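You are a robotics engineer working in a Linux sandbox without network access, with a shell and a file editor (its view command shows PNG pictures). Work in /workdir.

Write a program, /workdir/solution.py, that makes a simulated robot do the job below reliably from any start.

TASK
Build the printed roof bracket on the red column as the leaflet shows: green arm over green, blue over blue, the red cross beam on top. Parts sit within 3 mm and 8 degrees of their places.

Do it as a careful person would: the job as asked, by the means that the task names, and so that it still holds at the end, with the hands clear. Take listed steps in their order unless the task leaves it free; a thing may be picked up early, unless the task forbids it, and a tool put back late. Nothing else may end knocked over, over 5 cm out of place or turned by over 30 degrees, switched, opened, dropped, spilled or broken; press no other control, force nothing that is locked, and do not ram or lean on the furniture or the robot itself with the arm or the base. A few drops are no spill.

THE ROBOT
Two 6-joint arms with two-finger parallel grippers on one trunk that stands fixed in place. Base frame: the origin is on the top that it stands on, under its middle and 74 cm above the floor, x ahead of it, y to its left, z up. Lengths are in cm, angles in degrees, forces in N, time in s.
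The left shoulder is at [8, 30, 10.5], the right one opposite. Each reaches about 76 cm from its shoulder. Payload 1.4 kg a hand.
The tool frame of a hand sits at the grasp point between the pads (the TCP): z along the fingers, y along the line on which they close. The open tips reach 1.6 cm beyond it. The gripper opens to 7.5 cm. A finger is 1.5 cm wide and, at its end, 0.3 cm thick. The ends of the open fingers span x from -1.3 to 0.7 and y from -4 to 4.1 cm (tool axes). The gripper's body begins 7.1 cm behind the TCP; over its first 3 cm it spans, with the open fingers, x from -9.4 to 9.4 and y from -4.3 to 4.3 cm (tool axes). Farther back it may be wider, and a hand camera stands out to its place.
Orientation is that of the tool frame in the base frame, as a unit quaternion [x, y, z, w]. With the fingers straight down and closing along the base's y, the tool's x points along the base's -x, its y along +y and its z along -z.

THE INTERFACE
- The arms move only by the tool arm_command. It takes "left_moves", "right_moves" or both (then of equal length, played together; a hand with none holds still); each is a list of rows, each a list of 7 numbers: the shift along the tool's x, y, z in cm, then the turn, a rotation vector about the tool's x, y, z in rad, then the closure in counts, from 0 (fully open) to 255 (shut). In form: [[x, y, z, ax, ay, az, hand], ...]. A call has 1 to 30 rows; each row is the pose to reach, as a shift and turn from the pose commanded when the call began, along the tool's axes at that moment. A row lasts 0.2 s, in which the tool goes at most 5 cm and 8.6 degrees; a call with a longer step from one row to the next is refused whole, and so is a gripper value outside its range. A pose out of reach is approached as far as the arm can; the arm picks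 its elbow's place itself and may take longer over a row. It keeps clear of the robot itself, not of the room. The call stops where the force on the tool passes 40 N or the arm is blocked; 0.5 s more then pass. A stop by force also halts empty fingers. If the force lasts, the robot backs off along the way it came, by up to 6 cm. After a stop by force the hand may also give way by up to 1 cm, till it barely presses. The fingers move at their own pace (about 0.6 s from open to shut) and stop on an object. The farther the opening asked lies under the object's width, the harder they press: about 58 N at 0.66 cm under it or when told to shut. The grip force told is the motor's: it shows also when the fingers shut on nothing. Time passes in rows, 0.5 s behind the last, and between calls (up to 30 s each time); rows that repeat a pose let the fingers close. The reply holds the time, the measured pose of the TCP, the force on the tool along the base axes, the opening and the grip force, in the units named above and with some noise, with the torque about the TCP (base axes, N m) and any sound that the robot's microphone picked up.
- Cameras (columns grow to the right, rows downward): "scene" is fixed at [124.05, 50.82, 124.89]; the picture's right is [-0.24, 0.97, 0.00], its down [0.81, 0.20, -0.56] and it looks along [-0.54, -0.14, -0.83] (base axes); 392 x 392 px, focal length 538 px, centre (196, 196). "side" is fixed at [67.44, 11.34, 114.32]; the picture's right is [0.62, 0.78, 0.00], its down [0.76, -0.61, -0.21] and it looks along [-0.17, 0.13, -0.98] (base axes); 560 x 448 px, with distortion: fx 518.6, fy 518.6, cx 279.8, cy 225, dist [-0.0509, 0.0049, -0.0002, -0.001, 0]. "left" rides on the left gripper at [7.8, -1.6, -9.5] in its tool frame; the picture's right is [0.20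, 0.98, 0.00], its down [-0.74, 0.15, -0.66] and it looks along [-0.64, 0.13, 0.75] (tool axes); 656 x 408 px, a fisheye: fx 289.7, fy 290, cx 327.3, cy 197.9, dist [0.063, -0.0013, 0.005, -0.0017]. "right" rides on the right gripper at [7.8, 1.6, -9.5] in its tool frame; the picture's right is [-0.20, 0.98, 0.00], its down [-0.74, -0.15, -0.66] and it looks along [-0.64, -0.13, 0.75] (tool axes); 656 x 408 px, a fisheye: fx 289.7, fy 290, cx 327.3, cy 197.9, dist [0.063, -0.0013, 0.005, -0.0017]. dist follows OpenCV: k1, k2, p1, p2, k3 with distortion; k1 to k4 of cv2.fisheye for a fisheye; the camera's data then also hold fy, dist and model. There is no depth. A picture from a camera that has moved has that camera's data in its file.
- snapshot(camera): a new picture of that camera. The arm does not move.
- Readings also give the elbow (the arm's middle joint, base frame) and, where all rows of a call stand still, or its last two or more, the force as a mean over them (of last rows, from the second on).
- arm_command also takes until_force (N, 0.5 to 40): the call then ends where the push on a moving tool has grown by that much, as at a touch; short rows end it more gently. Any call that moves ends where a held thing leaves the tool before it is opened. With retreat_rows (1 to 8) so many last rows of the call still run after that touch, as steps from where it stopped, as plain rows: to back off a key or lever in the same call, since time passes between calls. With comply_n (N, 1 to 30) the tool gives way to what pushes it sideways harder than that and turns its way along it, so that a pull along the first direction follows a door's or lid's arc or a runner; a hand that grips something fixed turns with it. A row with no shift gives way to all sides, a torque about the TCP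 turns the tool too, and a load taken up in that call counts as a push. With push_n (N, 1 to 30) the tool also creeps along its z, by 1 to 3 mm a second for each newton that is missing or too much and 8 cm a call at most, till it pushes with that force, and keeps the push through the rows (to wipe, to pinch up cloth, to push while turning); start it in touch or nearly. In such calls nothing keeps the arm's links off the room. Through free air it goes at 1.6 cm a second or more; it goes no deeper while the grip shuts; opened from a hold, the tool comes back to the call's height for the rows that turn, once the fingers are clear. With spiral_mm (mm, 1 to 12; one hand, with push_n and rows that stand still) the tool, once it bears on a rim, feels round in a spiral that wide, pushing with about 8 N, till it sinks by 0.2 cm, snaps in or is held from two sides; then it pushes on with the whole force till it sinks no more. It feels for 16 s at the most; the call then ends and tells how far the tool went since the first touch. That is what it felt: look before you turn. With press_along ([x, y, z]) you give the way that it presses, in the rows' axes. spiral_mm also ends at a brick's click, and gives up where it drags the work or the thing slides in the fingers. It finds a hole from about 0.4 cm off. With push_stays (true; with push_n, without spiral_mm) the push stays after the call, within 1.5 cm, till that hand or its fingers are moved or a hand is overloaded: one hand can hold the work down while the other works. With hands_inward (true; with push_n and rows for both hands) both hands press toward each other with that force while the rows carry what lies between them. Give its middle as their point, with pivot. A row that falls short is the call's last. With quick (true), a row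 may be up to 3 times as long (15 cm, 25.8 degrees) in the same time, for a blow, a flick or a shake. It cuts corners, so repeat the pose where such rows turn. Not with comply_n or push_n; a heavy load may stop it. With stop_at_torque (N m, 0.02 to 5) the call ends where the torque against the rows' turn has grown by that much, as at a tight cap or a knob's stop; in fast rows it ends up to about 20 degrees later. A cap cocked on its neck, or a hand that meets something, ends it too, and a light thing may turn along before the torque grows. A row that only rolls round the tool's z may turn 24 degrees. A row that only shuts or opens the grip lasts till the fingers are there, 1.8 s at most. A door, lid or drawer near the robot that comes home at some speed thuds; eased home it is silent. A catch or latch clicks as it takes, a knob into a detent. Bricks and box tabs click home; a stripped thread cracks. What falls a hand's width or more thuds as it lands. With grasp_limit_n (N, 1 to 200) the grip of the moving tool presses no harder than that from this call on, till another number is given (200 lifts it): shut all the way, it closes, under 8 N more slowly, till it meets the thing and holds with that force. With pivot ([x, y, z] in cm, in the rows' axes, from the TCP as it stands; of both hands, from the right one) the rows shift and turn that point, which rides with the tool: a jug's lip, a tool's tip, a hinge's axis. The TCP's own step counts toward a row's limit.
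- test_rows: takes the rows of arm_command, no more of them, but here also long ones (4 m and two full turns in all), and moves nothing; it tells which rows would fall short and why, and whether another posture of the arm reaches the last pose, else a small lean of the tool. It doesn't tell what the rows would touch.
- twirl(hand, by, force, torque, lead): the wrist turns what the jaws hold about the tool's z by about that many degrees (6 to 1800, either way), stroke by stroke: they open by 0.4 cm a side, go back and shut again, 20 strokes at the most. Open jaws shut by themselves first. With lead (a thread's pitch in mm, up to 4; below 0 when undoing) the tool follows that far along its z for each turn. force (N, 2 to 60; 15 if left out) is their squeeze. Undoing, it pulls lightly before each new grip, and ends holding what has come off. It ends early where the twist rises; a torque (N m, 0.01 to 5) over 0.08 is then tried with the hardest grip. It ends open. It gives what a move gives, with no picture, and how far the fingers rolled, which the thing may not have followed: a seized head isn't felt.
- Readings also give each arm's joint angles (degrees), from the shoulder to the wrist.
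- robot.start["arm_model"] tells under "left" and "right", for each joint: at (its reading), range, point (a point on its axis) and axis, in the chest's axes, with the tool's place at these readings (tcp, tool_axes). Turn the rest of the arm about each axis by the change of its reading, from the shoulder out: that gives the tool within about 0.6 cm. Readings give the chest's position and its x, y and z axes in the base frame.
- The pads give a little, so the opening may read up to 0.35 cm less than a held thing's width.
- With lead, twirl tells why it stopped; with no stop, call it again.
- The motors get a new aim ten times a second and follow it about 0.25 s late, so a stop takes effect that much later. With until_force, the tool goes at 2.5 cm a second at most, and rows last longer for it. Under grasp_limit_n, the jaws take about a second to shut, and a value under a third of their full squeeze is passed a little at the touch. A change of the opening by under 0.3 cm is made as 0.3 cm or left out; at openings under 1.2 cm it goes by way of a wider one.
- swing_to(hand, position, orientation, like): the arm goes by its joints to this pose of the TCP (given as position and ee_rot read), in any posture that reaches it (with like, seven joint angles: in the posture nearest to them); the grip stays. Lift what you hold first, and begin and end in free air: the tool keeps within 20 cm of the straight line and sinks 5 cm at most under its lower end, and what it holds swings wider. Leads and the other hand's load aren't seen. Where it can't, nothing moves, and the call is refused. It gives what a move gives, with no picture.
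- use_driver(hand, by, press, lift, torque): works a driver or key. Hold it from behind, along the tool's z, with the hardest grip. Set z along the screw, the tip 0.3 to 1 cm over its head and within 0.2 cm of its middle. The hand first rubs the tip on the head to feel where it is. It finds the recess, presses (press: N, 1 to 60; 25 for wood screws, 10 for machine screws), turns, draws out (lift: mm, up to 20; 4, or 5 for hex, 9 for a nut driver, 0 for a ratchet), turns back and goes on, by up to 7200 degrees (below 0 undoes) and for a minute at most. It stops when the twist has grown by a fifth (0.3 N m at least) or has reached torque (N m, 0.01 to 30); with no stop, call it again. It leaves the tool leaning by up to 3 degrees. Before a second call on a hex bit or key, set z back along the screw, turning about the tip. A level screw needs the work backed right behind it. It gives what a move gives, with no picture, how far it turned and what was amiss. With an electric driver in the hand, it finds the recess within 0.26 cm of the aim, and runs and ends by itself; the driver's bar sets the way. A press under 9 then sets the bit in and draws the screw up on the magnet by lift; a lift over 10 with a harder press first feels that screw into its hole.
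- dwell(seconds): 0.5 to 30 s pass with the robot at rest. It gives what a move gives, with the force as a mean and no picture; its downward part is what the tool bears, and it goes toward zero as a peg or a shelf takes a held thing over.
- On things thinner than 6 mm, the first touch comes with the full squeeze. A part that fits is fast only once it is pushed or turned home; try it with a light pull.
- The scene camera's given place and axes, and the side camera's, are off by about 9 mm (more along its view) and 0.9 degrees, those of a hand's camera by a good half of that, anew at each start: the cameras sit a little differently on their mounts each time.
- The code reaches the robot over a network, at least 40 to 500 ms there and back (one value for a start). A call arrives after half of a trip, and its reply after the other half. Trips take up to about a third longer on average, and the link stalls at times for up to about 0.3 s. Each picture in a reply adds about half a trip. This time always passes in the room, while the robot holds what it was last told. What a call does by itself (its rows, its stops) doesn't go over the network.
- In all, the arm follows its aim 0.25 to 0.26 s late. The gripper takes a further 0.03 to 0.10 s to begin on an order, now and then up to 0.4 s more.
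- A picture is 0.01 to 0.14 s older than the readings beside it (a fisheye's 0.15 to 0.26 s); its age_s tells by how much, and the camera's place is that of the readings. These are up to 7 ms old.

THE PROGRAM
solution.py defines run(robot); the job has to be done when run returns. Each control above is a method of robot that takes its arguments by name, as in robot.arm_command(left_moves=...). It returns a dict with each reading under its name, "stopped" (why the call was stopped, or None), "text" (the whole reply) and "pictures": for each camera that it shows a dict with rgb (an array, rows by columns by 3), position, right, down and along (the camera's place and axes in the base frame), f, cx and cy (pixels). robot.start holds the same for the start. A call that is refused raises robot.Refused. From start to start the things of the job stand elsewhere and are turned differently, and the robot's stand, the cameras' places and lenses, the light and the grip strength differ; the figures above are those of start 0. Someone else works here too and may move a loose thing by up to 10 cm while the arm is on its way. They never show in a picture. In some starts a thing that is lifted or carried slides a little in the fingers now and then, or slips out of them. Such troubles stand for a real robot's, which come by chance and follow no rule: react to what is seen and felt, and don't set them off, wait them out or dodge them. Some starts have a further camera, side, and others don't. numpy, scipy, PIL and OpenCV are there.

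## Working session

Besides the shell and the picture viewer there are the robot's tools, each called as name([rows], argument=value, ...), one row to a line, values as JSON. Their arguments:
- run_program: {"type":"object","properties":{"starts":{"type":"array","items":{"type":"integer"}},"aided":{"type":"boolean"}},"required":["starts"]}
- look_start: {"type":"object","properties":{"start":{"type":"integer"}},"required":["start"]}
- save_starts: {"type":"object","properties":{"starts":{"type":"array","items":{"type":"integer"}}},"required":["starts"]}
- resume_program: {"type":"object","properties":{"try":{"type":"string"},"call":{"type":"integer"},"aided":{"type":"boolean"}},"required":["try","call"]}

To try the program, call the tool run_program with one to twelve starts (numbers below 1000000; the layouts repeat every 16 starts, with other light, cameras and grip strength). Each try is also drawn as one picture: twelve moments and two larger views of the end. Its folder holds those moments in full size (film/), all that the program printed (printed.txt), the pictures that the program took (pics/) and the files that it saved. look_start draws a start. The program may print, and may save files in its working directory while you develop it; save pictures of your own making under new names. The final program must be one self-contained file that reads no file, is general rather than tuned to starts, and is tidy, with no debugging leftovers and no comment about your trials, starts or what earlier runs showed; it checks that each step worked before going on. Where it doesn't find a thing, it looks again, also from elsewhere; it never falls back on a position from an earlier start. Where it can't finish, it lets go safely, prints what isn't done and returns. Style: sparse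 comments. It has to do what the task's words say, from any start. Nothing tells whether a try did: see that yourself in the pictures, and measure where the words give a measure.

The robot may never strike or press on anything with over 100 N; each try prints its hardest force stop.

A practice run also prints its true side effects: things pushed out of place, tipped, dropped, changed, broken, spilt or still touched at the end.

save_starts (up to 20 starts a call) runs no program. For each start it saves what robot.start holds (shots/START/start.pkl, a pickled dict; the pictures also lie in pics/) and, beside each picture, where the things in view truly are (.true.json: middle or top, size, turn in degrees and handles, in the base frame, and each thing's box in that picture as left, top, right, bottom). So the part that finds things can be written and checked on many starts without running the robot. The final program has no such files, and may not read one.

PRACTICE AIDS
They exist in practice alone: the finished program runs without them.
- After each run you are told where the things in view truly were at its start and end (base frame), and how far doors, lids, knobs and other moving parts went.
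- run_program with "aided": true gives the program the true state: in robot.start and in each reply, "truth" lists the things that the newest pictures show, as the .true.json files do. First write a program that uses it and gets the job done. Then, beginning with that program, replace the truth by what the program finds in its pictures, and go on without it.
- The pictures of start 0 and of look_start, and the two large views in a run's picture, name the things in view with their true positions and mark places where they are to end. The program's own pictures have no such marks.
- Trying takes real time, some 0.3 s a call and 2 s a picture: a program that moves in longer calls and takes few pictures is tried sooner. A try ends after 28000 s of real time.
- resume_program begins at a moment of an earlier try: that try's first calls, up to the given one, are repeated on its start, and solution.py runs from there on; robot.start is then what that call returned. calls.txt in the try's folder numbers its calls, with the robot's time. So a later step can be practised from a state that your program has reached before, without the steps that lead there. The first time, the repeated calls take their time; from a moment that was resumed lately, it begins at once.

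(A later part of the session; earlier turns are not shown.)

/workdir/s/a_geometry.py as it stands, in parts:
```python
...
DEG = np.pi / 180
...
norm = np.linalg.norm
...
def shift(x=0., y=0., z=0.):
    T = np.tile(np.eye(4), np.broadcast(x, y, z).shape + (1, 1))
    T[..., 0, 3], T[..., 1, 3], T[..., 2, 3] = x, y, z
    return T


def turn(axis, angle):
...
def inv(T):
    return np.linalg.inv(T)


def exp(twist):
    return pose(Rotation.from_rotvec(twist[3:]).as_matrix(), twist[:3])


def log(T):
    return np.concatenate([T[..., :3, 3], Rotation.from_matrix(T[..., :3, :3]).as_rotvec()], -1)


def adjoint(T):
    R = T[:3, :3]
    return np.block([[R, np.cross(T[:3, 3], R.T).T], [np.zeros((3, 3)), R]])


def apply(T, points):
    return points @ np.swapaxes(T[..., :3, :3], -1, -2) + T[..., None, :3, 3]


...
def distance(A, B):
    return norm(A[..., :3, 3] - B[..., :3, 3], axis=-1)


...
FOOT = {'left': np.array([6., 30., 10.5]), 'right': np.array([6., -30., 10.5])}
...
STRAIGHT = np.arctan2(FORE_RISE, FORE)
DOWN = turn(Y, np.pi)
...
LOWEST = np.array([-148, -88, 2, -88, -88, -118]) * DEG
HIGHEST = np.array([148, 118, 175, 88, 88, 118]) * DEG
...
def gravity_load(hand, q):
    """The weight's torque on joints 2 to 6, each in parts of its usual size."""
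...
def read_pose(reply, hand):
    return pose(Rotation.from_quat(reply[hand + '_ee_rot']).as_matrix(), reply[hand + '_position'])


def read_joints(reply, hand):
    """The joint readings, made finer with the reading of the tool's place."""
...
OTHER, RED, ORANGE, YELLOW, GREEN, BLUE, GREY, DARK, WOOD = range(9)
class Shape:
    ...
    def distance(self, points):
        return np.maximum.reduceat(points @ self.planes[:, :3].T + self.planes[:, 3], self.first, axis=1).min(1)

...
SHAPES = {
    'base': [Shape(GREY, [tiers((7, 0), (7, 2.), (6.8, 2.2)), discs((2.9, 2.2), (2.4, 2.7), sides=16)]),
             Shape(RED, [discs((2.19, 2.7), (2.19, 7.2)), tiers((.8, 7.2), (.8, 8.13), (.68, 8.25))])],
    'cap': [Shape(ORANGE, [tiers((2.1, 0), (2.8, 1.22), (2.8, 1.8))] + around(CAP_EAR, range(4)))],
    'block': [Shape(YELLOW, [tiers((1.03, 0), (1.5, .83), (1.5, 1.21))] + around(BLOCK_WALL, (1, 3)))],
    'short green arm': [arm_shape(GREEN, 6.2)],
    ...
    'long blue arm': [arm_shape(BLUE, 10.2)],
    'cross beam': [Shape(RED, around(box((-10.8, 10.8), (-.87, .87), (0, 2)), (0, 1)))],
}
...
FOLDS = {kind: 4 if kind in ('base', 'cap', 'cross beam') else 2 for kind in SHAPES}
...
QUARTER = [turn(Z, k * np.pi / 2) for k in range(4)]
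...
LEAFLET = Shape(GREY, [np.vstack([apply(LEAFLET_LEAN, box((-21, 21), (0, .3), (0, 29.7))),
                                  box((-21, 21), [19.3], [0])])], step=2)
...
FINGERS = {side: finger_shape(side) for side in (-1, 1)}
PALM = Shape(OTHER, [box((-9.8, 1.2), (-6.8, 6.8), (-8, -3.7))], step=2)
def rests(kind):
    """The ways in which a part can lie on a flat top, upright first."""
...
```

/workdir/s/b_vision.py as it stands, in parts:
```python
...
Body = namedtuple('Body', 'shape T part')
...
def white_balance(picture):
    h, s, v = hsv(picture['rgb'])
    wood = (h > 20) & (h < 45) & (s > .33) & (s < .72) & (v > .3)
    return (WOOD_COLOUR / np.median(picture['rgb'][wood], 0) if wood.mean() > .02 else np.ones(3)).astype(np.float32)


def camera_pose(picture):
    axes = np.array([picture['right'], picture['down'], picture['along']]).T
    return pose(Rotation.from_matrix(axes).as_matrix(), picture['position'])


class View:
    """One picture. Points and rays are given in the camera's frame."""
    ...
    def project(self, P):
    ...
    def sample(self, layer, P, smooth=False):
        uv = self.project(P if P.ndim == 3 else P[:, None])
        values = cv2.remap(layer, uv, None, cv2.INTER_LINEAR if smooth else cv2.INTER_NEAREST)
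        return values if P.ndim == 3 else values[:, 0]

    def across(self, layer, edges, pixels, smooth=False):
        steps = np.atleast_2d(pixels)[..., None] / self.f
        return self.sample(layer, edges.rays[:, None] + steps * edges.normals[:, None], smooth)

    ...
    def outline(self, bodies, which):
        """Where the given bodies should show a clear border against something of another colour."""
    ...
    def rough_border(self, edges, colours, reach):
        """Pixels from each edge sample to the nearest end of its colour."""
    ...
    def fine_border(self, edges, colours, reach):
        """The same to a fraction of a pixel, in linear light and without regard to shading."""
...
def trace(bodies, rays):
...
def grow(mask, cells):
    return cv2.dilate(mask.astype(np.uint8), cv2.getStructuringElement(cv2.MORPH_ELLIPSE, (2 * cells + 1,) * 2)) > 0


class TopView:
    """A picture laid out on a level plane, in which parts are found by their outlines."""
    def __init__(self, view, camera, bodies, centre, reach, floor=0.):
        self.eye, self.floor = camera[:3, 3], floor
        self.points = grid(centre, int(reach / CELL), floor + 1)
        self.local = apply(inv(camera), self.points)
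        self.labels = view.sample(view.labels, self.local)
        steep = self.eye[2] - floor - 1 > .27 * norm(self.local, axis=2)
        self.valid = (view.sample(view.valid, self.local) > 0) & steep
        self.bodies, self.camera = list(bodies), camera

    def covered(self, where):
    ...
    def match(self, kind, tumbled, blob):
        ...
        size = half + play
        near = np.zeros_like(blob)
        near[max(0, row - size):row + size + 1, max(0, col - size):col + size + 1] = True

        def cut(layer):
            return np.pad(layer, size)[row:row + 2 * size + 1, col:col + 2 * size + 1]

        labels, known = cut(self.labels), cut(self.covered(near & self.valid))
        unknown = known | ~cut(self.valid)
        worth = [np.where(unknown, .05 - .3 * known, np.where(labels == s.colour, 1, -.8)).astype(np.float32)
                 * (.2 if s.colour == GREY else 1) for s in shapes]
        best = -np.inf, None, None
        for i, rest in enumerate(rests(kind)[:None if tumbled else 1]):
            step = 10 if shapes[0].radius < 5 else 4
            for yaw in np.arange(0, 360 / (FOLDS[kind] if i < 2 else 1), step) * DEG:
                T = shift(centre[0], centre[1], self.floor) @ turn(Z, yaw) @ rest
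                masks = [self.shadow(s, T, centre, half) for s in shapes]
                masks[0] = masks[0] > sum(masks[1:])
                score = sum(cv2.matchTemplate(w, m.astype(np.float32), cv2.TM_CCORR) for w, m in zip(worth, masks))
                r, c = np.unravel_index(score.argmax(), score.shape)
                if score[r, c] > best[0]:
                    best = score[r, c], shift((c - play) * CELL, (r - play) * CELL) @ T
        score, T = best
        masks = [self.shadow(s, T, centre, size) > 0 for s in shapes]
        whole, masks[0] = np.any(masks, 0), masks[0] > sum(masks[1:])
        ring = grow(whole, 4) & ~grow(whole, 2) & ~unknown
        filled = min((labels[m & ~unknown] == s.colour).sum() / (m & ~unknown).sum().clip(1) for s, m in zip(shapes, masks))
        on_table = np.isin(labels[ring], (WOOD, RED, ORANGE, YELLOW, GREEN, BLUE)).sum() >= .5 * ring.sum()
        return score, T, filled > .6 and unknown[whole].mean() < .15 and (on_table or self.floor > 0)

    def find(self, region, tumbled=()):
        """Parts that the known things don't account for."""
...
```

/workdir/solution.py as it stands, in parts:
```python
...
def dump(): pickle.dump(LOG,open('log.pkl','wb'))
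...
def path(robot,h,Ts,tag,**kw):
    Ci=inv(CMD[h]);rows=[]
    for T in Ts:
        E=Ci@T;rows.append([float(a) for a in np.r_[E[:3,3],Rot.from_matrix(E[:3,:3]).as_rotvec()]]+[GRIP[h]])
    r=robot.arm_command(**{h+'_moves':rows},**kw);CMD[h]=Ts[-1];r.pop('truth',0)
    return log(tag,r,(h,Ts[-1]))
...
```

```bash
cd /workdir && python3 - <<'E'
s=open('/workdir/s/b_vision.py').read()
s=s.replace("""        self.valid = (view.sample(view.valid, self.local) > 0) & steep
""","""        self.valid = (view.sample(view.valid, self.local) > 0) & steep
        self.dull = grow(~grow(~np.isin(self.labels, (GREY, DARK)), 4), 5)
""")
s=s.replace("""        unknown = known | ~cut(self.valid)
""","""        unknown = known | ~cut(self.valid) | (cut(self.dull) & (kind != 'base') & (self.floor == 0))
""")
s=s.replace("""        ring = grow(whole, 4) & ~grow(whole, 2) & ~unknown
""","""        ring = grow(whole, 4) & ~grow(whole, 2) & ~known & cut(self.valid)
""")
open('/workdir/s/b_vision.py','w').write(s)
E
cat > s/c_scene.py <<'E'
# ---------------------------------------------------------------- what the robot knows

# Errors of the arm and its camera, estimated together with the poses of the parts.
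STAND, OFFSETS, SAG, GRIP, DRIFT, MOUNT, BLUR = (slice(*s) for s in
                                                 ((0, 3), (3, 8), (8, 13), (13, 16), (16, 22), (22, 28), (28, 29)))
DOUBT = np.r_[1., np.array([1.5, 1.5, 2, 2, 3, 3, 3, 1, 1, 1, .7, .5]) * DEG, .25, .15, .25,
              [.1] * 3, [.15 * DEG] * 3, .35, .35, .7, [.35 * DEG] * 3, .2]
ERRORS = len(DOUBT)
Fit = namedtuple('Fit', 'errors poses cov expected matched bare')


def spread(T, shifts, turns):
    """The covariance of a pose whose doubts are given along the outer axes."""
    A = np.kron(np.eye(2), T[:3, :3].T)
    return A @ np.diag(np.r_[shifts, np.multiply(turns, DEG)] ** 2) @ A.T


def lying(T):
    return T, spread(T, (1.5, 1.5, .015), (.12, .12, 12))


def anyhow(T):
    return T, spread(T, (.5, .5, .5), (7, 7, 7))


class Part:
    def __init__(self, kind, T):
        self.kind, self.T, self.shapes = kind, T, SHAPES[kind]
        self.place = None
        self.support = 0
        self.lead = 0
        self.tumbled = False

    def centre(self):
        return apply(self.T, self.shapes[0].centre[None])[0]

    def rivals(self):
        """Other poses in which the part would look much the same from afar."""
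        if self.kind == 'block' and not self.tumbled:
            return [self.T @ QUARTER[1]]
        if not self.tumbled or self.kind in ('base', 'cross beam'):
            return []
        axes = self.T[:3, :2] if self.kind in ('block', 'cap') else self.T[:3, :1]
        level = axes[:, np.abs(axes[2]).argmin()]
        floor = apply(self.T, self.shapes[0].corners)[:, 2].min()
        frame = shift(*self.centre()[:2], floor) @ turn(Z, np.arctan2(level[1], level[0]))
        poses = [frame @ QUARTER[k] @ rest for i, rest in enumerate(rests(self.kind))
                 for k in range(0, 4 // FOLDS[self.kind] if i < 2 else 4, 2 if 'arm' in self.kind else 1)]
        return [T for T in poses if misfit(self.kind, T, self.T)[1] > 30 * DEG]


def symmetries(kind):
    turns = QUARTER[::4 // FOLDS[kind]]
    return turns + [S @ shift(z=2) @ DOWN for S in turns] if kind == 'cross beam' else turns


def nearest_twin(kind, T, near):
    return max((T @ S for S in symmetries(kind)), key=lambda A: (A[:3, :3] * near[:3, :3]).sum())


def misfit(kind, T, goal):
    error = log(inv(goal) @ nearest_twin(kind, T, goal))
    return norm(error[:3]), norm(error[3:])


class Scene:
    """A Kalman filter over the arm's errors and the parts' poses, fed with outlines in the hand's pictures."""

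    def __init__(self, hand, mount):
        self.hand, self.mount = hand, mount
        self.errors, self.cov = np.zeros(ERRORS), np.diag(DOUBT ** 2)
        self.parts, self.held = [], None
        self.leaflet, self.table = None, None
        self.dropped = set()
        self.last_q = None

    def stand(self, errors):
        foot = shift(*FOOT[self.hand][:2])
        return foot @ exp(np.r_[0, 0, errors[STAND], 0]) @ inv(foot)

    def bend(self, q, errors):
        return np.concatenate([0 * q[..., :1], errors[OFFSETS] + errors[SAG] * gravity_load(self.hand, q)], -1)

    def links(self, q, errors=None):
        errors = self.errors if errors is None else errors
        frames = [self.stand(errors) @ T for T in links(self.hand, q + self.bend(q, errors))]
        return frames[:3] + [frames[3] @ shift(*errors[GRIP]) @ exp(errors[DRIFT])]

    def tool(self, q, errors=None):
        return self.links(q, errors)[3]

    def camera_mount(self, errors=None):
        return self.mount @ exp((self.errors if errors is None else errors)[MOUNT])

    def camera(self, q):
        return self.tool(q) @ self.camera_mount()

    def joints_for(self, T):
        """The readings at which the tool truly is at T, and how far they stay from the arm's limits."""
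        errors = self.errors
        bent, excess = joints_for(self.hand, inv(self.stand(errors)) @ T @ inv(shift(*errors[GRIP]) @ exp(errors[DRIFT])))
        q = bent - self.bend(bent - self.bend(bent, errors), errors)
        slack = np.minimum(q - LOWEST, HIGHEST - q).min(-1)
        return q, np.minimum(np.minimum(slack, q[..., 2] - STRAIGHT - 3 * DEG), np.where(excess < 0, np.inf, -1))

    def sensitivity(self, q, errors):
        back = inv(self.tool(q, errors))
        return np.array([log(back @ self.tool(q, errors + 1e-5 * e)) for e in np.eye(ERRORS)]).T / 1e-5

    def uncertainty(self, q):
        J = self.sensitivity(q, self.errors)[:3]
        return np.sqrt(np.trace(J @ self.cov[:ERRORS, :ERRORS] @ J.T))

    def of_kind(self, kind):
        return [p for p in self.parts if p.kind == kind]

    def loose(self):
        return [p for p in self.parts if p.place is None and p.kind != 'base' and p is not self.held]

    def slot(self, part):
        first = ERRORS + 6 * self.parts.index(part)
        return slice(first, first + 6)

    def reset(self, part, T, cov):
        if part not in self.parts:
            self.parts.append(part)
            self.cov = np.pad(self.cov, (0, 6))
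        s = self.slot(part)
        self.cov[s], self.cov[:, s] = 0, 0
        part.T, self.cov[s, s] = T, cov

    def loosen(self, part, shifts, turns):
        s = self.slot(part)
        self.cov[s, s] += spread(part.T, shifts, turns)

    def forget(self, part):
        self.cov = np.delete(np.delete(self.cov, self.slot(part), 0), self.slot(part), 1)
        self.parts.remove(part)
        if part is self.held:
            self.held = None

    def wander(self, q):
        """The arm's remaining error is much the same in like postures, and new in others."""
        keep = 0. if self.last_q is None else np.exp(-norm(q - self.last_q) / (40 * DEG))
        self.errors[DRIFT] *= keep
        self.cov[DRIFT] *= keep
        self.cov[:, DRIFT] *= keep
        self.cov[DRIFT, DRIFT] += np.diag((1.03 - keep ** 2) * DOUBT[DRIFT] ** 2)
        self.last_q = q

    def bodies(self, q, gap, errors=None, poses=None):
        """All that the camera may see, in its frame."""
        from_tool = inv(self.camera_mount(errors))
        from_table = from_tool @ inv(self.tool(q, errors))
        bodies = [Body(shape, (from_tool if p is self.held else from_table) @ (poses[p] if poses else p.T), p)
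                  for p in self.parts for shape in p.shapes]
        bodies += [Body(shape, from_tool @ shift(y=side * gap / 2), 'finger') for side, shape in FINGERS.items()]
        bodies.append(Body(PALM, from_tool, None))
        return bodies + [Body(LEAFLET, from_table @ self.leaflet, None)] * (self.leaflet is not None) \
            if self.leaflet is not None else bodies

    def fit(self, view, q, gap, fresh, skip, earlier=None, only=None):
        """Fits the picture. Parts in `fresh` start from a pose and covariance of their own."""
        cov, means = self.cov.copy(), {p: p.T for p in self.parts}
        for part, (T, own) in fresh.items():
            s = self.slot(part)
            cov[s], cov[:, s] = 0, 0
            means[part], cov[s, s] = T, own
        prior, x, doubt = inv(cov), np.zeros(len(cov)), cov
        if earlier:
            x[:ERRORS] = earlier.errors - self.errors
            doubt = cov.copy()
            doubt[:ERRORS], doubt[:, :ERRORS] = 0, 0
            doubt[:ERRORS, :ERRORS] = earlier.cov[:ERRORS, :ERRORS] + cov[:ERRORS, :ERRORS] / 25
            for part in set(earlier.poses).intersection(self.parts).difference(fresh):
                x[self.slot(part)] = log(inv(means[part]) @ earlier.poses[part])
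        arm = np.zeros((6, len(x)))
        arm[:, :ERRORS] = adjoint(inv(self.camera_mount())) @ self.sensitivity(q, self.errors + x[:ERRORS])
        needed, widest = {}, np.inf
        for limit in (40, 20, 10, 5, 2.5, 2, 1.5):
            if limit > 2 * widest:
                continue
            errors = self.errors + x[:ERRORS]
            poses = {p: means[p] @ exp(x[self.slot(p)]) for p in self.parts}
            bodies = self.bodies(q, gap, errors, poses)
            which = [i for i, b in enumerate(bodies) if b.part is not None and b.part not in skip]
            edges, colours = view.outline(bodies, which) if which else (None, [])
            if not len(colours):
                return Fit(errors, poses, cov, {}, {}, {})
            P = edges.rays * edges.depths[:, None]
            pull = edges.normals * (view.f / edges.depths)[:, None]
            J, reach, weight = np.zeros((len(P), len(x))), np.zeros(len(P)), np.zeros(len(P))
            for i in np.unique(edges.body):
                part, mine = bodies[i].part, edges.body == i
                moves = np.zeros_like(arm) if part == 'finger' or part is self.held else -arm
                moves[:, MOUNT] -= np.eye(6)
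                if part != 'finger':
                    moves[:, self.slot(part)] = adjoint(bodies[i].T)
                rows = np.c_[pull[mine], np.cross(P[mine], pull[mine])]
                J[mine] = rows @ moves
                if i not in needed:
                    variance = ((rows @ (moves @ doubt @ moves.T)) * rows).sum(1).max()
                    needed[i] = np.clip(3 * np.sqrt(variance), 2.5, 14 if part in fresh and part is not self.held else 40)
                reach[mine] = min(limit, needed[i])
                weight[mine] = min(1, 40 / mine.sum())
            widest = max(needed.values())
            J[:, BLUR] = 1
            if reach.max() > 4:
                offset, found = view.rough_border(edges, colours, reach)
            else:
                offset, found = view.fine_border(edges, colours, reach.max())
            miss = errors[BLUR] - offset - J @ x
            for _ in range(5):
                trust = found * weight / (1 + ((miss + J @ x) / np.maximum(.5, .3 * reach)) ** 2) / (reach / 3) ** 2
                information = prior + J.T @ (J * trust[:, None])
                x = -np.linalg.solve(information, J.T @ (trust * miss))
        good = found & (np.abs(miss + J @ x) < 1)
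        wood = view.across(view.labels, edges, [-3.])[:, 0] == WOOD
        owners = [bodies[i].part for i in edges.body]
        counts = [{p: int(sum(f for o, f in zip(owners, flags) if o is p)) for p in set(owners)}
                  for flags in (np.ones(len(P)), good, wood)]
        return Fit(self.errors + x[:ERRORS], {p: means[p] @ exp(x[self.slot(p)]) for p in self.parts},
                   inv(information), *counts)

    def observe(self, view, q, gap, fresh=None, fingers=False, search=True):
        """Takes in a picture; returns for each part the share and number of its edge samples that fit."""
        self.wander(q)
        fresh, skip = dict(fresh or {}), set() if fingers else {'finger'}
        fit = self.fit(view, q, gap, fresh, skip)
        fit = self.follow_strays(view, q, gap, fit, fresh, skip)
        for _ in range(2 if search else 0):
            new = self.find_new(view, q, gap, fit, skip)
            if not new:
                break
            fresh.update({p: lying(p.T) for p in new})
            fit = self.fit(view, q, gap, fresh, skip, fit)
            fit = self.weigh_rivals(view, q, gap, fit, fresh, skip)
            wrong = [p for p in new if share(fit, p) < .55 or fit.expected.get(p, 0) < 15]
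            fresh.update({p: lying(fit.poses[p]) for p in new})
            for part in wrong:
                self.forget(part)
                del fresh[part]
            fit = self.fit(view, q, gap, fresh, skip, fit)
            if len(wrong) == len(new):
                break
        fit = self.weigh_rivals(view, q, gap, fit, fresh, skip)
        self.errors, self.cov = fit.errors, fit.cov
        for part in self.parts:
            part.T = fit.poses[part]
            part.support += fit.matched.get(part, 0)
        return {p: (0. if p in skip else share(fit, p), fit.expected.get(p, 99 * (p in skip))) for p in self.parts}

    def follow_strays(self, view, q, gap, fit, fresh, skip):
        """Parts that don't fit may have shifted a little; else they are left out, or are gone."""
        strays = [p for p in self.parts if fit.expected.get(p, 0) >= 15 and share(fit, p) < .45]
        if not strays:
            return fit
        trial = {p: self.slid(p.T) if p is self.held else lying(p.T) if p.place is None else anyhow(p.T) for p in strays}
        other = self.fit(view, q, gap, {**fresh, **trial}, skip, fit)
        for part in strays:
            if share(other, part) > max(.6, share(fit, part) + .25) and other.expected[part] >= 25:
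                fresh[part] = other.poses[part], trial[part][1]
            elif fit.bare[part] > .65 * fit.expected[part] and part is not self.held:
                self.forget(part)
                fresh.pop(part, None)
            else:
                skip.add(part)
        return self.fit(view, q, gap, fresh, skip, fit)

    @staticmethod
    def slid(T):
        return T, spread(T, (.6, .04, .6), (1, 10, 1))

    def find_new(self, view, q, gap, fit, skip):
        camera = self.tool(q, fit.errors) @ self.camera_mount(fit.errors)
        foot = FOOT[self.hand][:2]
        bodies = [b for b in self.bodies(q, gap, fit.errors, fit.poses)
                  if b.part not in skip or b.part == 'finger' or b.part is self.held or b.part.place is not None]

        def in_reach(p):
            return norm(p[:2] - foot) < 86 and p[0] > -12

        top = TopView(view, camera, bodies, camera[:2, 3], min(70, 3 * camera[2, 3] + 10))
        new = [Part(kind, T) for kind, T in top.find(in_reach, self.dropped)]
        for part in new:
            part.tumbled = part.kind in self.dropped
            self.reset(part, *lying(part.T))
        return new

    def weigh_rivals(self, view, q, gap, fit, fresh, skip):
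        """Keeps, of poses that look alike, the one that the most telling picture so far speaks for."""
        rivals = {p: [fit.poses[p] @ inv(p.T) @ T for T in p.rivals()] for p in self.loose()
                  if p.lead < 25 and fit.expected.get(p, 0) >= 15}
        results = {p: [(merit(fit, p), None)] for p in rivals if rivals[p]}
        for k in range(max(map(len, rivals.values()), default=0)):
            trial = {p: lying(poses[k]) for p, poses in rivals.items() if k < len(poses)}
            other = self.fit(view, q, gap, {**fresh, **trial}, skip, fit)
            for part in trial:
                results[part].append((merit(other, part), other.poses[part]))
        changed = False
        for part, ranked in results.items():
            (best, T), (second, _) = sorted(ranked, key=lambda r: -r[0])[:2]
            if best - second > part.lead and best > 0:
                part.lead = best - second
                if T is not None:
                    fresh[part], changed = lying(T), True
        return self.fit(view, q, gap, fresh, skip, fit) if changed else fit


def share(fit, part):
    return fit.matched.get(part, 0) / max(1, fit.expected.get(part, 0))


def merit(fit, part):
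    return 2 * fit.matched.get(part, 0) - fit.expected.get(part, 0)


E
python3 - <<'E'
s=open('/workdir/s/c_scene.py').read()
s=s.replace("""        return bodies + [Body(LEAFLET, from_table @ self.leaflet, None)] * (self.leaflet is not None) \\
            if self.leaflet is not None else bodies
""","""        return bodies if self.leaflet is None else bodies + [Body(LEAFLET, from_table @ self.leaflet, None)]
""").replace(", earlier=None, only=None)",", earlier=None)")
open('/workdir/s/c_scene.py','w').write(s)
E
cat > w/survey_run.py <<'E'
import pickle
def run(robot):
    p=robot.start['pictures']['scene'];v=View(p,white_balance(p))
    f=TopView(v,camera_pose(p),[],(35,0),80).find(lambda p:min(norm(p[:2]-F[:2]) for F in FOOT.values())<82 and p[0]>-8)
    h='left' if np.median([T[1,3] for k,T in f])>0 else 'right'
    q=read_joints(robot.start,h);cmd=links(h,q)[3];L=[(robot.start,robot.start['pictures'][h])]
    def go(q1,grip=0):
        nonlocal q,cmd
        s=np.linspace(0,1,50)[:,None];T=links(h,q+(q1-q)*s)[3];d=log(inv(T[:-1])@T[1:])
        n=int(np.ceil(49*max(norm(d[:,:3],axis=1).max()/4.5,norm(d[:,3:],axis=1).max()/(8*DEG))))+1
        qs=q+(q1-q)*np.minimum(1,np.arange(1,n+2)/n)[:,None]
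        for i in range(0,len(qs),30):
            T=links(h,qs[i:i+30])[3];r=robot.arm_command(**{h+'_moves':[[*map(float,x),grip] for x in log(inv(cmd)@T)]});cmd=T[-1]
            if r['stopped']: print('STOP',r['stopped'])
        q=q1;print((q1/DEG).round(),((read_joints(r,h)-q1)/DEG).round(2),[k for k in r if 'reach' in k]);return r
    side=1 if h=='left' else -1
    t=np.array([q[0]/DEG,-5,68,86,0,0])*DEG;go(t)
    t[0]=0;T=links(h,t)[3];robot.swing_to(hand=h,position=T[:3,3].tolist(),orientation=Rotation.from_matrix(T[:3,:3]).as_quat().tolist());q=t;cmd=T
    for i,(a,b) in enumerate([(0,0),(-30,0),(-55,-90),(-20,-90),(20,-90),(55,-90),(30,0),(55,90),(20,90),(-20,90),(-55,90)]):
        r=go(np.array([a,-5,68,86,0,b])*DEG,190 if i==1 else 0);L.append((r,robot.snapshot(camera=h)['pictures'][h]))
    pickle.dump((h,L),open('log.pkl','wb'))
E
cat s/a_geometry.py s/b_vision.py w/survey_run.py > solution.py
```

```text
(no output)
```

run_program(starts=[0,3,5,9,11,13], aided=true)

```text
start 0: the program ran to its end; ended at 37 s after 24 calls; force stops 0; side effects: none; picture: runs/011_start0/film.png
truly, at the start (base frame, cm): column base middle [45.7, 35.3, 4.1], turned 47.0 degrees; cap block middle [27.4, -5.2, 1.5], turned -67.0 degrees; short green arm middle [42.2, 10.0, 1.6], turned 160.0 degrees; short blue arm middle [55.7, 22.5, 1.6], turned 134.0 degrees; bearing block middle [22.0, 7.1, 1.1], turned -74.0 degrees; bearing block middle [34.0, 7.7, 1.1], turned -26.0 degrees; bearing block middle [47.1, 21.4, 1.1], turned -22.0 degrees; bearing block middle [30.7, 33.3, 1.1], turned -31.0 degrees; long green arm middle [19.4, 22.6, 1.6], turned 25.0 degrees; long blue arm middle [32.1, 19.0, 1.6], turned 59.0 degrees; bearing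 block middle [57.2, 27.9, 1.1], turned -170.0 degrees; bearing block middle [33.8, 44.2, 1.1], turned 157.0 degrees; bearing block middle [74.4, 36.8, 1.1], turned 119.0 degrees; bearing block middle [71.3, 32.4, 1.1], turned 58.0 degrees; cross beam middle [61.1, 51.3, 1.0], turned 85.0 degrees; leaflet middle [27.0, 60.3, 13.3], turned 46.0 degrees
truly, at the end (base frame, cm): column base middle [45.7, 35.3, 4.1], turned 47.0 degrees; cap block middle [27.4, -5.2, 1.5], turned -67.0 degrees; short green arm middle [42.2, 10.0, 1.6], turned 160.0 degrees; short blue arm middle [55.7, 22.5, 1.6], turned 134.0 degrees; bearing block middle [22.0, 7.1, 1.1], turned -74.0 degrees; bearing block middle [34.0, 7.7, 1.1], turned -26.0 degrees; bearing block middle [47.1, 21.4, 1.1], turned -22.0 degrees; bearing block middle [30.7, 33.3, 1.1], turned -31.0 degrees; long green arm middle [19.4, 22.6, 1.6], turned 25.0 degrees; long blue arm middle [32.1, 19.0, 1.6], turned 59.0 degrees; bearing block middle [57.2, 27.9, 1.1], turned -170.0 degrees; bearing block middle [33.8, 44.2, 1.1], turned 157.0 degrees; bearing block middle [74.4, 36.8, 1.1], turned 119.0 degrees; bearing block middle [71.3, 32.4, 1.1], turned 58.0 degrees; cross beam middle [61.1, 51.3, 1.0], turned 85.0 degrees
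[-0. -5. 68. 86.  0.  0.] [ 0.35  0.4  -0.51  0.19 -0.32 -0.3 ] []
[ 0. -5. 68. 86.  0.  0.] [ 0.14  0.27 -0.3   0.13 -0.28 -0.11] []
[-30.  -5.  68.  86.   0.   0.] [ 0.39 -0.31  0.94 -0.55 -0.4  -0.2 ] []
[-55.  -5.  68.  86.   0. -90.] [ 0.08  0.06 -0.01 -0.08 -0.01  0.1 ] []
[-20.  -5.  68.  86.   0. -90.] [-0.11 -0.5   1.47 -0.73 -0.   -0.11] []
[ 20.  -5.  68.  86.   0. -90.] [-0.45  0.06  0.68 -0.69  0.43  0.2 ] []
[ 55.  -5.  68.  86.   0. -90.] [-0.14  0.6  -0.97  0.33  0.23 -0.19] []
[30. -5. 68. 86.  0.  0.] [ 0.53  0.2  -0.19  0.21 -0.48 -0.6 ] []
[55. -5. 68. 86.  0. 90.] [-0.23  0.13 -0.3   0.18  0.18  0.  ] []
[20. -5. 68. 86.  0. 90.] [-0.19 -0.11 -0.09  0.32  0.01  0.4 ] []
[-20.  -5.  68.  86.   0.  90.] [-0.51  0.61 -0.79  0.2   0.19  0.6 ] []
[-55.  -5.  68.  86.   0.  90.] [-0.58  0.33 -0.09 -0.11  0.21  0.5 ] []

start 3: the program ran to its end; ended at 42 s after 24 calls; force stops 0; side effects: none; picture: runs/011_start3/film.png
truly, at the start (base frame, cm): column base middle [32.6, -34.5, 4.1], turned -47.0 degrees; cap block middle [-0.1, -12.4, 1.5], turned 157.0 degrees; short green arm middle [23.7, -0.2, 1.6], turned -146.0 degrees; short blue arm middle [18.1, -19.3, 1.6], turned -47.0 degrees; bearing block middle [24.1, -9.7, 1.1], turned -109.0 degrees; bearing block middle [18.6, -29.7, 1.1], turned -48.0 degrees; bearing block middle [21.1, -40.2, 1.1], turned 172.0 degrees; bearing block middle [24.9, -52.0, 1.1], turned -94.0 degrees; long green arm middle [36.1, -18.8, 1.6], turned -40.0 degrees; long blue arm middle [22.5, -17.3, 1.6], turned -44.0 degrees; bearing block middle [15.5, -35.1, 1.1], turned -132.0 degrees; bearing block middle [56.2, -70.0, 1.1], turned -151.0 degrees; bearing block middle [38.9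, -60.8, 1.1], turned 108.0 degrees; bearing block middle [31.7, -55.2, 1.1], turned 79.0 degrees; cross beam middle [52.6, -47.3, 1.0], turned 9.0 degrees; leaflet middle [56.5, -10.9, 13.3], turned -43.0 degrees
truly, at the end (base frame, cm): column base middle [32.6, -34.5, 4.1], turned -47.0 degrees; cap block middle [-0.1, -12.4, 1.5], turned 157.0 degrees; short green arm middle [23.7, -0.2, 1.6], turned -146.0 degrees; short blue arm middle [18.1, -19.3, 1.6], turned -47.0 degrees; bearing block middle [24.1, -9.7, 1.1], turned -109.0 degrees; bearing block middle [18.6, -29.7, 1.1], turned -48.0 degrees; bearing block middle [21.1, -40.2, 1.1], turned 172.0 degrees; bearing block middle [24.9, -52.0, 1.1], turned -94.0 degrees; long green arm middle [36.1, -18.8, 1.6], turned -40.0 degrees; long blue arm middle [22.5, -17.3, 1.6], turned -44.0 degrees; bearing block middle [15.5, -35.1, 1.1], turned -132.0 degrees; bearing block middle [56.2, -70.0, 1.1], turned -151.0 degrees; bearing block middle [38.9, -60.8, 1.1], turned 108.0 degrees; bearing block middle [31.7, -55.2, 1.1], turned 79.0 degrees; cross beam middle [52.6, -47.3, 1.0], turned 9.0 degrees; leaflet middle [56.5, -10.9, 13.3], turned -43.0 degrees
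[-62.  -5.  68.  86.   0.   0.] [-0.18  0.27 -0.12 -0.    0.32  0.2 ] []
[ 0. -5. 68. 86.  0.  0.] [-0.27 -0.    0.34 -0.35  0.22 -0.3 ] []
[-30.  -5.  68.  86.   0.   0.] [ 0.67 -0.01  0.23 -0.16 -0.22 -0.4 ] []
[-55.  -5.  68.  86.   0. -90.] [ 0.02 -0.02  0.19 -0.29  0.11 -0.1 ] []
[-20.  -5.  68.  86.   0. -90.] [-0.89 -0.02 -0.22  0.19  0.31  0.4 ] []
[ 20.  -5.  68.  86.   0. -90.] [-0.26 -0.09  0.03  0.22  0.02 -0.1 ] []
[ 55.  -5.  68.  86.   0. -90.] [ 0.34  0.2   0.11 -0.19 -0.08 -0.4 ] []
[30. -5. 68. 86.  0.  0.] [-0.14  0.19 -0.18  0.23  0.07  0.21] []
[55. -5. 68. 86.  0. 90.] [-0.36 -0.41  0.78 -0.42  0.12  0.1 ] []
[20. -5. 68. 86.  0. 90.] [-0.32  0.15  0.7  -0.63  0.09  0.51] []
[-20.  -5.  68.  86.   0.  90.] [ 0.23  0.21 -0.07  0.02 -0.08  0.1 ] []
[-55.  -5.  68.  86.   0.  90.] [ 0.38  0.43 -0.5   0.28  0.09 -0.1 ] []

start 5: the program ran to its end; ended at 35 s after 24 calls; force stops 0; side effects: none; picture: runs/011_start5/film.png
truly, at the start (base frame, cm): column base middle [45.6, 34.1, 4.1], turned 46.0 degrees; cap block middle [26.8, 6.7, 1.5], turned 153.0 degrees; short green arm middle [21.0, 29.0, 1.6], turned -145.0 degrees; short blue arm middle [19.9, -2.7, 1.6], turned 20.0 degrees; bearing block middle [46.0, 14.6, 1.1], turned 81.0 degrees; bearing block middle [34.7, 38.4, 1.1], turned 43.0 degrees; bearing block middle [41.1, 20.2, 1.1], turned 59.0 degrees; bearing block middle [53.0, 22.3, 1.1], turned -65.0 degrees; long green arm middle [25.5, 26.0, 1.6], turned 48.0 degrees; long blue arm middle [27.4, 21.0, 1.6], turned 43.0 degrees; bearing block middle [43.1, 9.2, 1.1], turned 163.0 degrees; bearing block middle [80.6, 43.2, 1.1], turned 7.0 degrees; bearing block middle [76.0, 36.1, 1.1], turned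 -161.0 degrees; bearing block middle [72.4, 29.8, 1.1], turned 81.0 degrees; cross beam middle [59.4, 51.6, 1.0], turned 90.0 degrees; leaflet middle [27.5, 56.7, 13.3], turned 45.0 degrees
truly, at the end (base frame, cm): column base middle [45.6, 34.1, 4.1], turned 46.0 degrees; cap block middle [26.8, 6.7, 1.5], turned 153.0 degrees; short green arm middle [21.0, 29.0, 1.6], turned -145.0 degrees; short blue arm middle [19.9, -2.7, 1.6], turned 20.0 degrees; bearing block middle [46.0, 14.6, 1.1], turned 81.0 degrees; bearing block middle [34.7, 38.4, 1.1], turned 43.0 degrees; bearing block middle [41.1, 20.2, 1.1], turned 59.0 degrees; bearing block middle [53.0, 22.3, 1.1], turned -65.0 degrees; long green arm middle [25.5, 26.0, 1.6], turned 48.0 degrees; long blue arm middle [27.4, 21.0, 1.6], turned 43.0 degrees; bearing block middle [43.1, 9.2, 1.1], turned 163.0 degrees; bearing block middle [80.6, 43.2, 1.1], turned 7.0 degrees; bearing block middle [76.0, 36.1, 1.1], turned -161.0 degrees; bearing block middle [72.4, 29.8, 1.1], turned 81.0 degrees; cross beam middle [59.4, 51.6, 1.0], turned 90.0 degrees
[-0. -5. 68. 86.  0.  0.] [ 0.13  0.14 -0.28  0.19 -0.14  0.01] []
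[ 0. -5. 68. 86.  0.  0.] [ 0.12  0.13 -0.29  0.19 -0.19 -0.2 ] []
[-30.  -5.  68.  86.   0.   0.] [ 0.12 -0.01  0.19 -0.1  -0.19 -0.  ] []
[-55.  -5.  68.  86.   0. -90.] [-0.14  0.17 -0.29  0.22  0.18  0.5 ] []
[-20.  -5.  68.  86.   0. -90.] [ 0.18 -0.12  0.37 -0.02  0.1  -0.4 ] []
[ 20.  -5.  68.  86.   0. -90.] [-0.1   0.11 -0.42  0.37  0.1  -0.11] []
[ 55.  -5.  68.  86.   0. -90.] [ 0.29 -0.65  0.98 -0.36  0.1  -0.41] []
[30. -5. 68. 86.  0.  0.] [-0.12  0.2  -0.09  0.11  0.19  0.1 ] []
[55. -5. 68. 86.  0. 90.] [-0.3   0.04 -0.11  0.16  0.2   0.01] []
[20. -5. 68. 86.  0. 90.] [ 0.21  0.19 -0.39  0.21 -0.19  0.1 ] []
[-20.  -5.  68.  86.   0.  90.] [ 0.29  0.1   0.36 -0.24 -0.51 -0.29] []
[-55.  -5.  68.  86.   0.  90.] [-0.55 -0.1  -0.39  0.32  0.13  0.5 ] []

start 9: the program ran to its end; ended at 31 s after 24 calls; force stops 0; side effects: none; picture: runs/011_start9/film.png
truly, at the start (base frame, cm): column base middle [48.1, 30.7, 4.1], turned 40.0 degrees; cap block middle [15.2, 6.0, 1.5], turned 108.0 degrees; short green arm middle [28.8, 31.0, 1.6], turned -130.0 degrees; short blue arm middle [16.2, 22.0, 1.6], turned -147.0 degrees; bearing block middle [50.5, 5.6, 1.1], turned -130.0 degrees; bearing block middle [26.7, -3.6, 1.1], turned -51.0 degrees; bearing block middle [43.9, -1.5, 1.1], turned -61.0 degrees; bearing block middle [37.4, -3.1, 1.1], turned -180.0 degrees; long green arm middle [25.8, 19.4, 1.6], turned 45.0 degrees; long blue arm middle [32.1, 9.8, 1.6], turned -171.0 degrees; bearing block middle [55.2, 19.6, 1.1], turned 9.0 degrees; bearing block middle [43.0, 15.8, 1.1], turned -132.0 degrees; bearing block middle [69.9, 25.9, 1.1], turned -162.0 degrees; bearing block middle [81.0, 38.5, 1.1], turned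 -174.0 degrees; cross beam middle [63.4, 50.3, 1.0], turned -28.0 degrees; leaflet middle [28.6, 54.3, 13.3], turned 50.0 degrees
truly, at the end (base frame, cm): column base middle [48.1, 30.7, 4.1], turned 40.0 degrees; cap block middle [15.2, 6.0, 1.5], turned 108.0 degrees; short green arm middle [28.8, 31.0, 1.6], turned -130.0 degrees; short blue arm middle [16.2, 22.0, 1.6], turned -147.0 degrees; bearing block middle [50.5, 5.6, 1.1], turned -130.0 degrees; bearing block middle [26.7, -3.6, 1.1], turned -51.0 degrees; bearing block middle [43.9, -1.5, 1.1], turned -61.0 degrees; bearing block middle [37.4, -3.1, 1.1], turned -180.0 degrees; long green arm middle [25.8, 19.4, 1.6], turned 45.0 degrees; long blue arm middle [32.1, 9.8, 1.6], turned -171.0 degrees; bearing block middle [55.2, 19.6, 1.1], turned 9.0 degrees; bearing block middle [43.0, 15.8, 1.1], turned -132.0 degrees; bearing block middle [69.9, 25.9, 1.1], turned -162.0 degrees; bearing block middle [81.0, 38.5, 1.1], turned -174.0 degrees; cross beam middle [63.4, 50.3, 1.0], turned -28.0 degrees
[-0. -5. 68. 86.  0.  0.] [ 0.07  0.24  0.05 -0.07  0.1   0.2 ] []
[ 0. -5. 68. 86.  0.  0.] [-0.14  0.21 -0.08  0.01  0.08  0.01] []
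[-30.  -5.  68.  86.   0.   0.] [ 0.21  0.28 -0.49  0.12 -0.29 -0.  ] []
[-55.  -5.  68.  86.   0. -90.] [ 0.04 -0.2   0.33 -0.17  0.12  0.2 ] []
[-20.  -5.  68.  86.   0. -90.] [-0.05 -0.13  0.4  -0.28 -0.07  0.  ] []
[ 20.  -5.  68.  86.   0. -90.] [ 0.03 -0.22  0.31 -0.18  0.02  0.1 ] []
[ 55.  -5.  68.  86.   0. -90.] [ 0.2  -0.08 -0.01  0.07 -0.   -0.2 ] []
[30. -5. 68. 86.  0.  0.] [ 0.02  0.01  0.09  0.08  0.01 -0.3 ] []
[55. -5. 68. 86.  0. 90.] [-0.27  0.31 -0.48  0.31  0.22 -0.  ] []
[20. -5. 68. 86.  0. 90.] [ 0.11 -0.02  0.19 -0.09 -0.09  0.1 ] []
[-20.  -5.  68.  86.   0.  90.] [-0.09 -0.1   0.26 -0.14 -0.1   0.11] []
[-55.  -5.  68.  86.   0.  90.] [ 0.06 -0.09  0.21 -0.29 -0.22 -0.  ] []

start 11: the program ran to its end; ended at 40 s after 24 calls; force stops 0; side effects: none; picture: runs/011_start11/film.png
truly, at the start (base frame, cm): column base middle [35.7, -30.5, 4.1], turned -38.0 degrees; cap block middle [15.6, -32.1, 1.5], turned 138.0 degrees; short green arm middle [42.7, -18.8, 1.6], turned -64.0 degrees; short blue arm middle [2.5, -17.8, 1.6], turned -141.0 degrees; bearing block middle [12.0, -15.4, 1.1], turned -142.0 degrees; bearing block middle [21.3, -40.6, 1.1], turned -120.0 degrees; bearing block middle [28.4, -39.5, 1.1], turned -43.0 degrees; bearing block middle [19.3, -20.0, 1.1], turned -79.0 degrees; long green arm middle [29.4, -5.7, 1.6], turned -41.0 degrees; long blue arm middle [22.6, -15.6, 1.6], turned -45.0 degrees; bearing block middle [30.7, -54.0, 1.1], turned 103.0 degrees; bearing block middle [42.6, -62.7, 1.1], turned 135.0 degrees; bearing block middle [25.2, -44.3, 1.1], turned 28.0 degrees; bearing block middle [47.1, -70.5, 1.1], turned -174.0 degrees; cross beam middle [51.6, -45.3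, 1.0], turned 0.0 degrees; leaflet middle [49.0, -3.8, 13.3], turned -46.0 degrees
truly, at the end (base frame, cm): column base middle [35.7, -30.5, 4.1], turned -38.0 degrees; cap block middle [15.6, -32.1, 1.5], turned 138.0 degrees; short green arm middle [42.7, -18.8, 1.6], turned -64.0 degrees; short blue arm middle [2.5, -17.8, 1.6], turned -141.0 degrees; bearing block middle [12.0, -15.4, 1.1], turned -142.0 degrees; bearing block middle [21.3, -40.6, 1.1], turned -120.0 degrees; bearing block middle [28.4, -39.5, 1.1], turned -43.0 degrees; bearing block middle [19.3, -20.0, 1.1], turned -79.0 degrees; long green arm middle [29.4, -5.7, 1.6], turned -41.0 degrees; long blue arm middle [22.6, -15.6, 1.6], turned -45.0 degrees; bearing block middle [30.7, -54.0, 1.1], turned 103.0 degrees; bearing block middle [42.6, -62.7, 1.1], turned 135.0 degrees; bearing block middle [25.2, -44.3, 1.1], turned 28.0 degrees; bearing block middle [47.1, -70.5, 1.1], turned -174.0 degrees; cross beam middle [51.6, -45.3, 1.0], turned 0.0 degrees; leaflet middle [49.0, -3.8, 13.3], turned -46.0 degrees
[-62.  -5.  68.  86.   0.   0.] [ 0.17  0.21  0.08 -0.23 -0.12  0.01] []
[ 0. -5. 68. 86.  0.  0.] [ 0.03  0.12 -0.02 -0.14  0.22  0.4 ] []
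[-30.  -5.  68.  86.   0.   0.] [ 0.28 -0.03  0.19 -0.08 -0.51 -0.1 ] []
[-55.  -5.  68.  86.   0. -90.] [ 0.03  0.01  0.08 -0.03 -0.08  0.39] []
[-20.  -5.  68.  86.   0. -90.] [-0.41  0.22 -0.31  0.17  0.39  0.29] []
[ 20.  -5.  68.  86.   0. -90.] [-0.41 -0.06  0.22 -0.11  0.59  0.2 ] []
[ 55.  -5.  68.  86.   0. -90.] [ 0.08 -0.08  0.01 -0.11 -0.01 -0.2 ] []
[30. -5. 68. 86.  0.  0.] [ 0.04 -0.02  0.18 -0.01 -0.08 -0.11] []
[55. -5. 68. 86.  0. 90.] [-0.22 -0.01 -0.01 -0.01  0.29 -0.2 ] []
[20. -5. 68. 86.  0. 90.] [ 0.22 -0.02  0.28 -0.11 -0.39 -0.1 ] []
[-20.  -5.  68.  86.   0.  90.] [ 0.09 -0.42  0.78 -0.41 -0.21  0.3 ] []
[-55.  -5.  68.  86.   0.  90.] [-0.13 -0.51  0.58 -0.32 -0.22  0.1 ] []

start 13: the program ran to its end; ended at 34 s after 24 calls; force stops 0; side effects: none; picture: runs/011_start13/film.png
truly, at the start (base frame, cm): column base middle [40.9, -43.1, 4.1], turned -49.0 degrees; cap block middle [27.2, -47.9, 1.5], turned 80.0 degrees; short green arm middle [15.5, -11.4, 1.6], turned 20.0 degrees; short blue arm middle [24.7, -33.5, 1.6], turned -46.0 degrees; bearing block middle [17.0, -26.7, 1.1], turned 131.0 degrees; bearing block middle [18.3, -37.5, 1.1], turned -89.0 degrees; bearing block middle [43.7, -11.7, 1.1], turned 27.0 degrees; bearing block middle [44.9, -26.9, 1.1], turned -140.0 degrees; long green arm middle [23.9, -26.9, 1.6], turned -45.0 degrees; long blue arm middle [30.8, -24.0, 1.6], turned -38.0 degrees; bearing block middle [50.4, -66.7, 1.1], turned -15.0 degrees; bearing block middle [56.0, -73.0, 1.1], turned 158.0 degrees; bearing block middle [45.3, -58.0, 1.1], turned 150.0 degrees; bearing block middle [37.6, -60.0, 1.1], turned 14.0 degrees; cross beam middle [62.7, -51.6, 1.0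], turned 47.0 degrees
truly, at the end (base frame, cm): column base middle [40.9, -43.1, 4.1], turned -49.0 degrees; cap block middle [27.2, -47.9, 1.5], turned 80.0 degrees; short green arm middle [15.5, -11.4, 1.6], turned 20.0 degrees; short blue arm middle [24.7, -33.5, 1.6], turned -46.0 degrees; bearing block middle [17.0, -26.7, 1.1], turned 131.0 degrees; bearing block middle [18.3, -37.5, 1.1], turned -89.0 degrees; bearing block middle [43.7, -11.7, 1.1], turned 27.0 degrees; bearing block middle [44.9, -26.9, 1.1], turned -140.0 degrees; long green arm middle [23.9, -26.9, 1.6], turned -45.0 degrees; long blue arm middle [30.8, -24.0, 1.6], turned -38.0 degrees; bearing block middle [50.4, -66.7, 1.1], turned -15.0 degrees; bearing block middle [56.0, -73.0, 1.1], turned 158.0 degrees; bearing block middle [45.3, -58.0, 1.1], turned 150.0 degrees; bearing block middle [37.6, -60.0, 1.1], turned 14.0 degrees; cross beam middle [62.7, -51.6, 1.0], turned 47.0 degrees
[-62.  -5.  68.  86.   0.   0.] [-0.17 -0.01  0.17 -0.12  0.31  0.1 ] []
[ 0. -5. 68. 86.  0.  0.] [-0.22  0.05  0.12 -0.22  0.09  0.  ] []
[-30.  -5.  68.  86.   0.   0.] [ 0.53 -0.56  0.93 -0.3  -0.28 -0.1 ] []
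[-55.  -5.  68.  86.   0. -90.] [ 0.01  0.13 -0.1  -0.12  0.1   0.1 ] []
[-20.  -5.  68.  86.   0. -90.] [ 0.44 -0.4   0.78 -0.42 -0.33 -0.6 ] []
[ 20.  -5.  68.  86.   0. -90.] [-0.61 -0.58  1.11 -0.4   0.39  0.1 ] []
[ 55.  -5.  68.  86.   0. -90.] [ 0.43 -0.43  0.63 -0.05 -0.08 -0.49] []
[30. -5. 68. 86.  0.  0.] [ 0.52  0.03 -0.08  0.2  -0.29 -0.8 ] []
[55. -5. 68. 86.  0. 90.] [ 0.01 -0.08  0.02  0.01  0.01 -0.2 ] []
[20. -5. 68. 86.  0. 90.] [-0.02 -0.42  0.72 -0.37 -0.11  0.29] []
[-20.  -5.  68.  86.   0.  90.] [ 0.59 -0.38  0.67 -0.25 -0.31 -0.09] []
[-55.  -5.  68.  86.   0.  90.] [ 0.07  0.69 -1.48  0.82 -0.01  0.2 ] []
```

```bash
cd /workdir && cat > w/load.py <<'E'
import sys,time,pickle,json,glob,os
import numpy as np
np.set_printoptions(precision=2,suppress=True,linewidth=190)
SRC=''.join(open(f).read() for f in sorted(glob.glob('/workdir/s/[a-y]_*.py')))
open('/workdir/w/sol.py','w').write(SRC)
sys.path.insert(0,'/workdir/w')
from sol import *
import sol
NAME={'cap block':'cap','bearing block':'block','column base':'base'}
def truth_of(s):
    out={}
    for f in glob.glob(f'/workdir/shots/{s%16}/pics/*.true.json')+glob.glob(f'/workdir/shots/{s%16+16}/pics/*.true.json'):
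        for x in json.load(open(f))['things']: out[(x['name'],tuple(x['centre']))]=x
    return [(NAME.get(x['name'],x['name']),shift(*x['centre'][:2])@turn(Z,x['yaw']*DEG)) for x in out.values()]
def overlay(view,sc,q,gap,s=1.5,extra=[]):
    im=cv2.resize(np.clip(view.image,0,255).astype(np.uint8)[:,:,::-1],None,fx=s,fy=s,interpolation=cv2.INTER_CUBIC)
    b=sc.bodies(q,gap)+extra;e,c=view.outline(b,[i for i,x in enumerate(b) if x.part is not None])
    if len(c):
        off,ok=view.fine_border(e,c,1.5);ok&=np.abs(off)<1
        for (x,y),k in zip(view.project(e.rays),ok): cv2.circle(im,(int((x+.5)*s*16-8),int((y+.5)*s*16-8)),12,(255,255,255) if k else (255,0,255),-1,cv2.LINE_AA,4)
    return im
def sheet(ims,cols,out='/workdir/w/a.png'):
    ims=list(ims)
    while len(ims)%cols: ims.append(np.zeros_like(ims[0]))
    cv2.imwrite(out,np.vstack([np.hstack(ims[i:i+cols]) for i in range(0,len(ims),cols)]))
def compare(sc,s):
    tr=[t for t in truth_of(s) if t[0]!='leaflet'];pairs=[]
    for p in sc.parts:
        c=[T for k,T in tr if k==p.kind];T=min(c,key=lambda T:distance(T,p.T));pairs.append((p,T))
    A=np.array([p.T[:2,3] for p,T in pairs]);B=np.array([T[:2,3] for p,T in pairs]);ok=norm(A-B,axis=1)<6
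    a,b=A[ok]-A[ok].mean(0),B[ok]-B[ok].mean(0);th=np.arctan2((a[:,0]*b[:,1]-a[:,1]*b[:,0]).sum(),(a*b).sum())
    G=shift(*B[ok].mean(0))@turn(Z,th)@shift(*-A[ok].mean(0))
    return G,[(p.kind,*np.round(np.array(misfit(p.kind,G@p.T,T))/[1,DEG],1).tolist(),p.lead) for p,T in pairs]
E
cat > w/v2.py <<'E'
from load import *
for s in map(int,sys.argv[1:]):
    h,L=pickle.load(open(f'../runs/011_start{s}/log.pkl','rb'));r0,p0=L[0]
    sc=Scene(h,inv(read_pose(r0,h))@camera_pose(p0));gain=white_balance(L[1][1]);ims=[];n=[]
    for i,(r,p) in enumerate(L[1:]+L[:1]):
        t=time.time();v=View(p,gain);q=read_joints(r,h);g=r[h+'_finger_gap']
        rep=sc.observe(v,q,g,fingers=i<3);n.append((len(sc.parts),round(time.time()-t,1)));ims.append(overlay(v,sc,q,g,.8))
    G,c=compare(sc,s);print(s,n,'\n',(sc.errors/DOUBT),'\n',[x for x in c if x[1]>.3 or x[2]>2.5 or (x[0]=='block' and x[3]<25)],max(x[1] for x in c))
    pickle.dump(sc,open(f'sc{s}.pkl','wb'))
sheet(ims,3)
E
cd w && python3 v2.py 0
```

```text
0 [(6, 1.5), (6, 0.4), (8, 0.7), (12, 1.3), (15, 0.8), (15, 0.8), (15, 0.8), (15, 0.2), (15, 0.2), (15, 0.4), (15, 0.3), (15, 0.5)] 
 [ 0.07  0.13 -1.06  0.49 -0.06  0.66  0.37 -0.62 -0.32  0.15 -1.1  -0.84 -0.27  1.17 -0.03 -0.25 -0.21 -0.72  0.2   0.14 -0.15  0.53  0.53  0.3  -0.55  0.18  0.05  1.73  0.68] 
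 [('block', 0.1, 1.1, 14), ('block', 0.1, 0.0, 13), ('block', 0.1, 1.6, 11), ('block', 0.0, 1.4, 15), ('block', 0.2, 0.2, 8), ('block', 0.1, 0.3, 10)] 0.3
```

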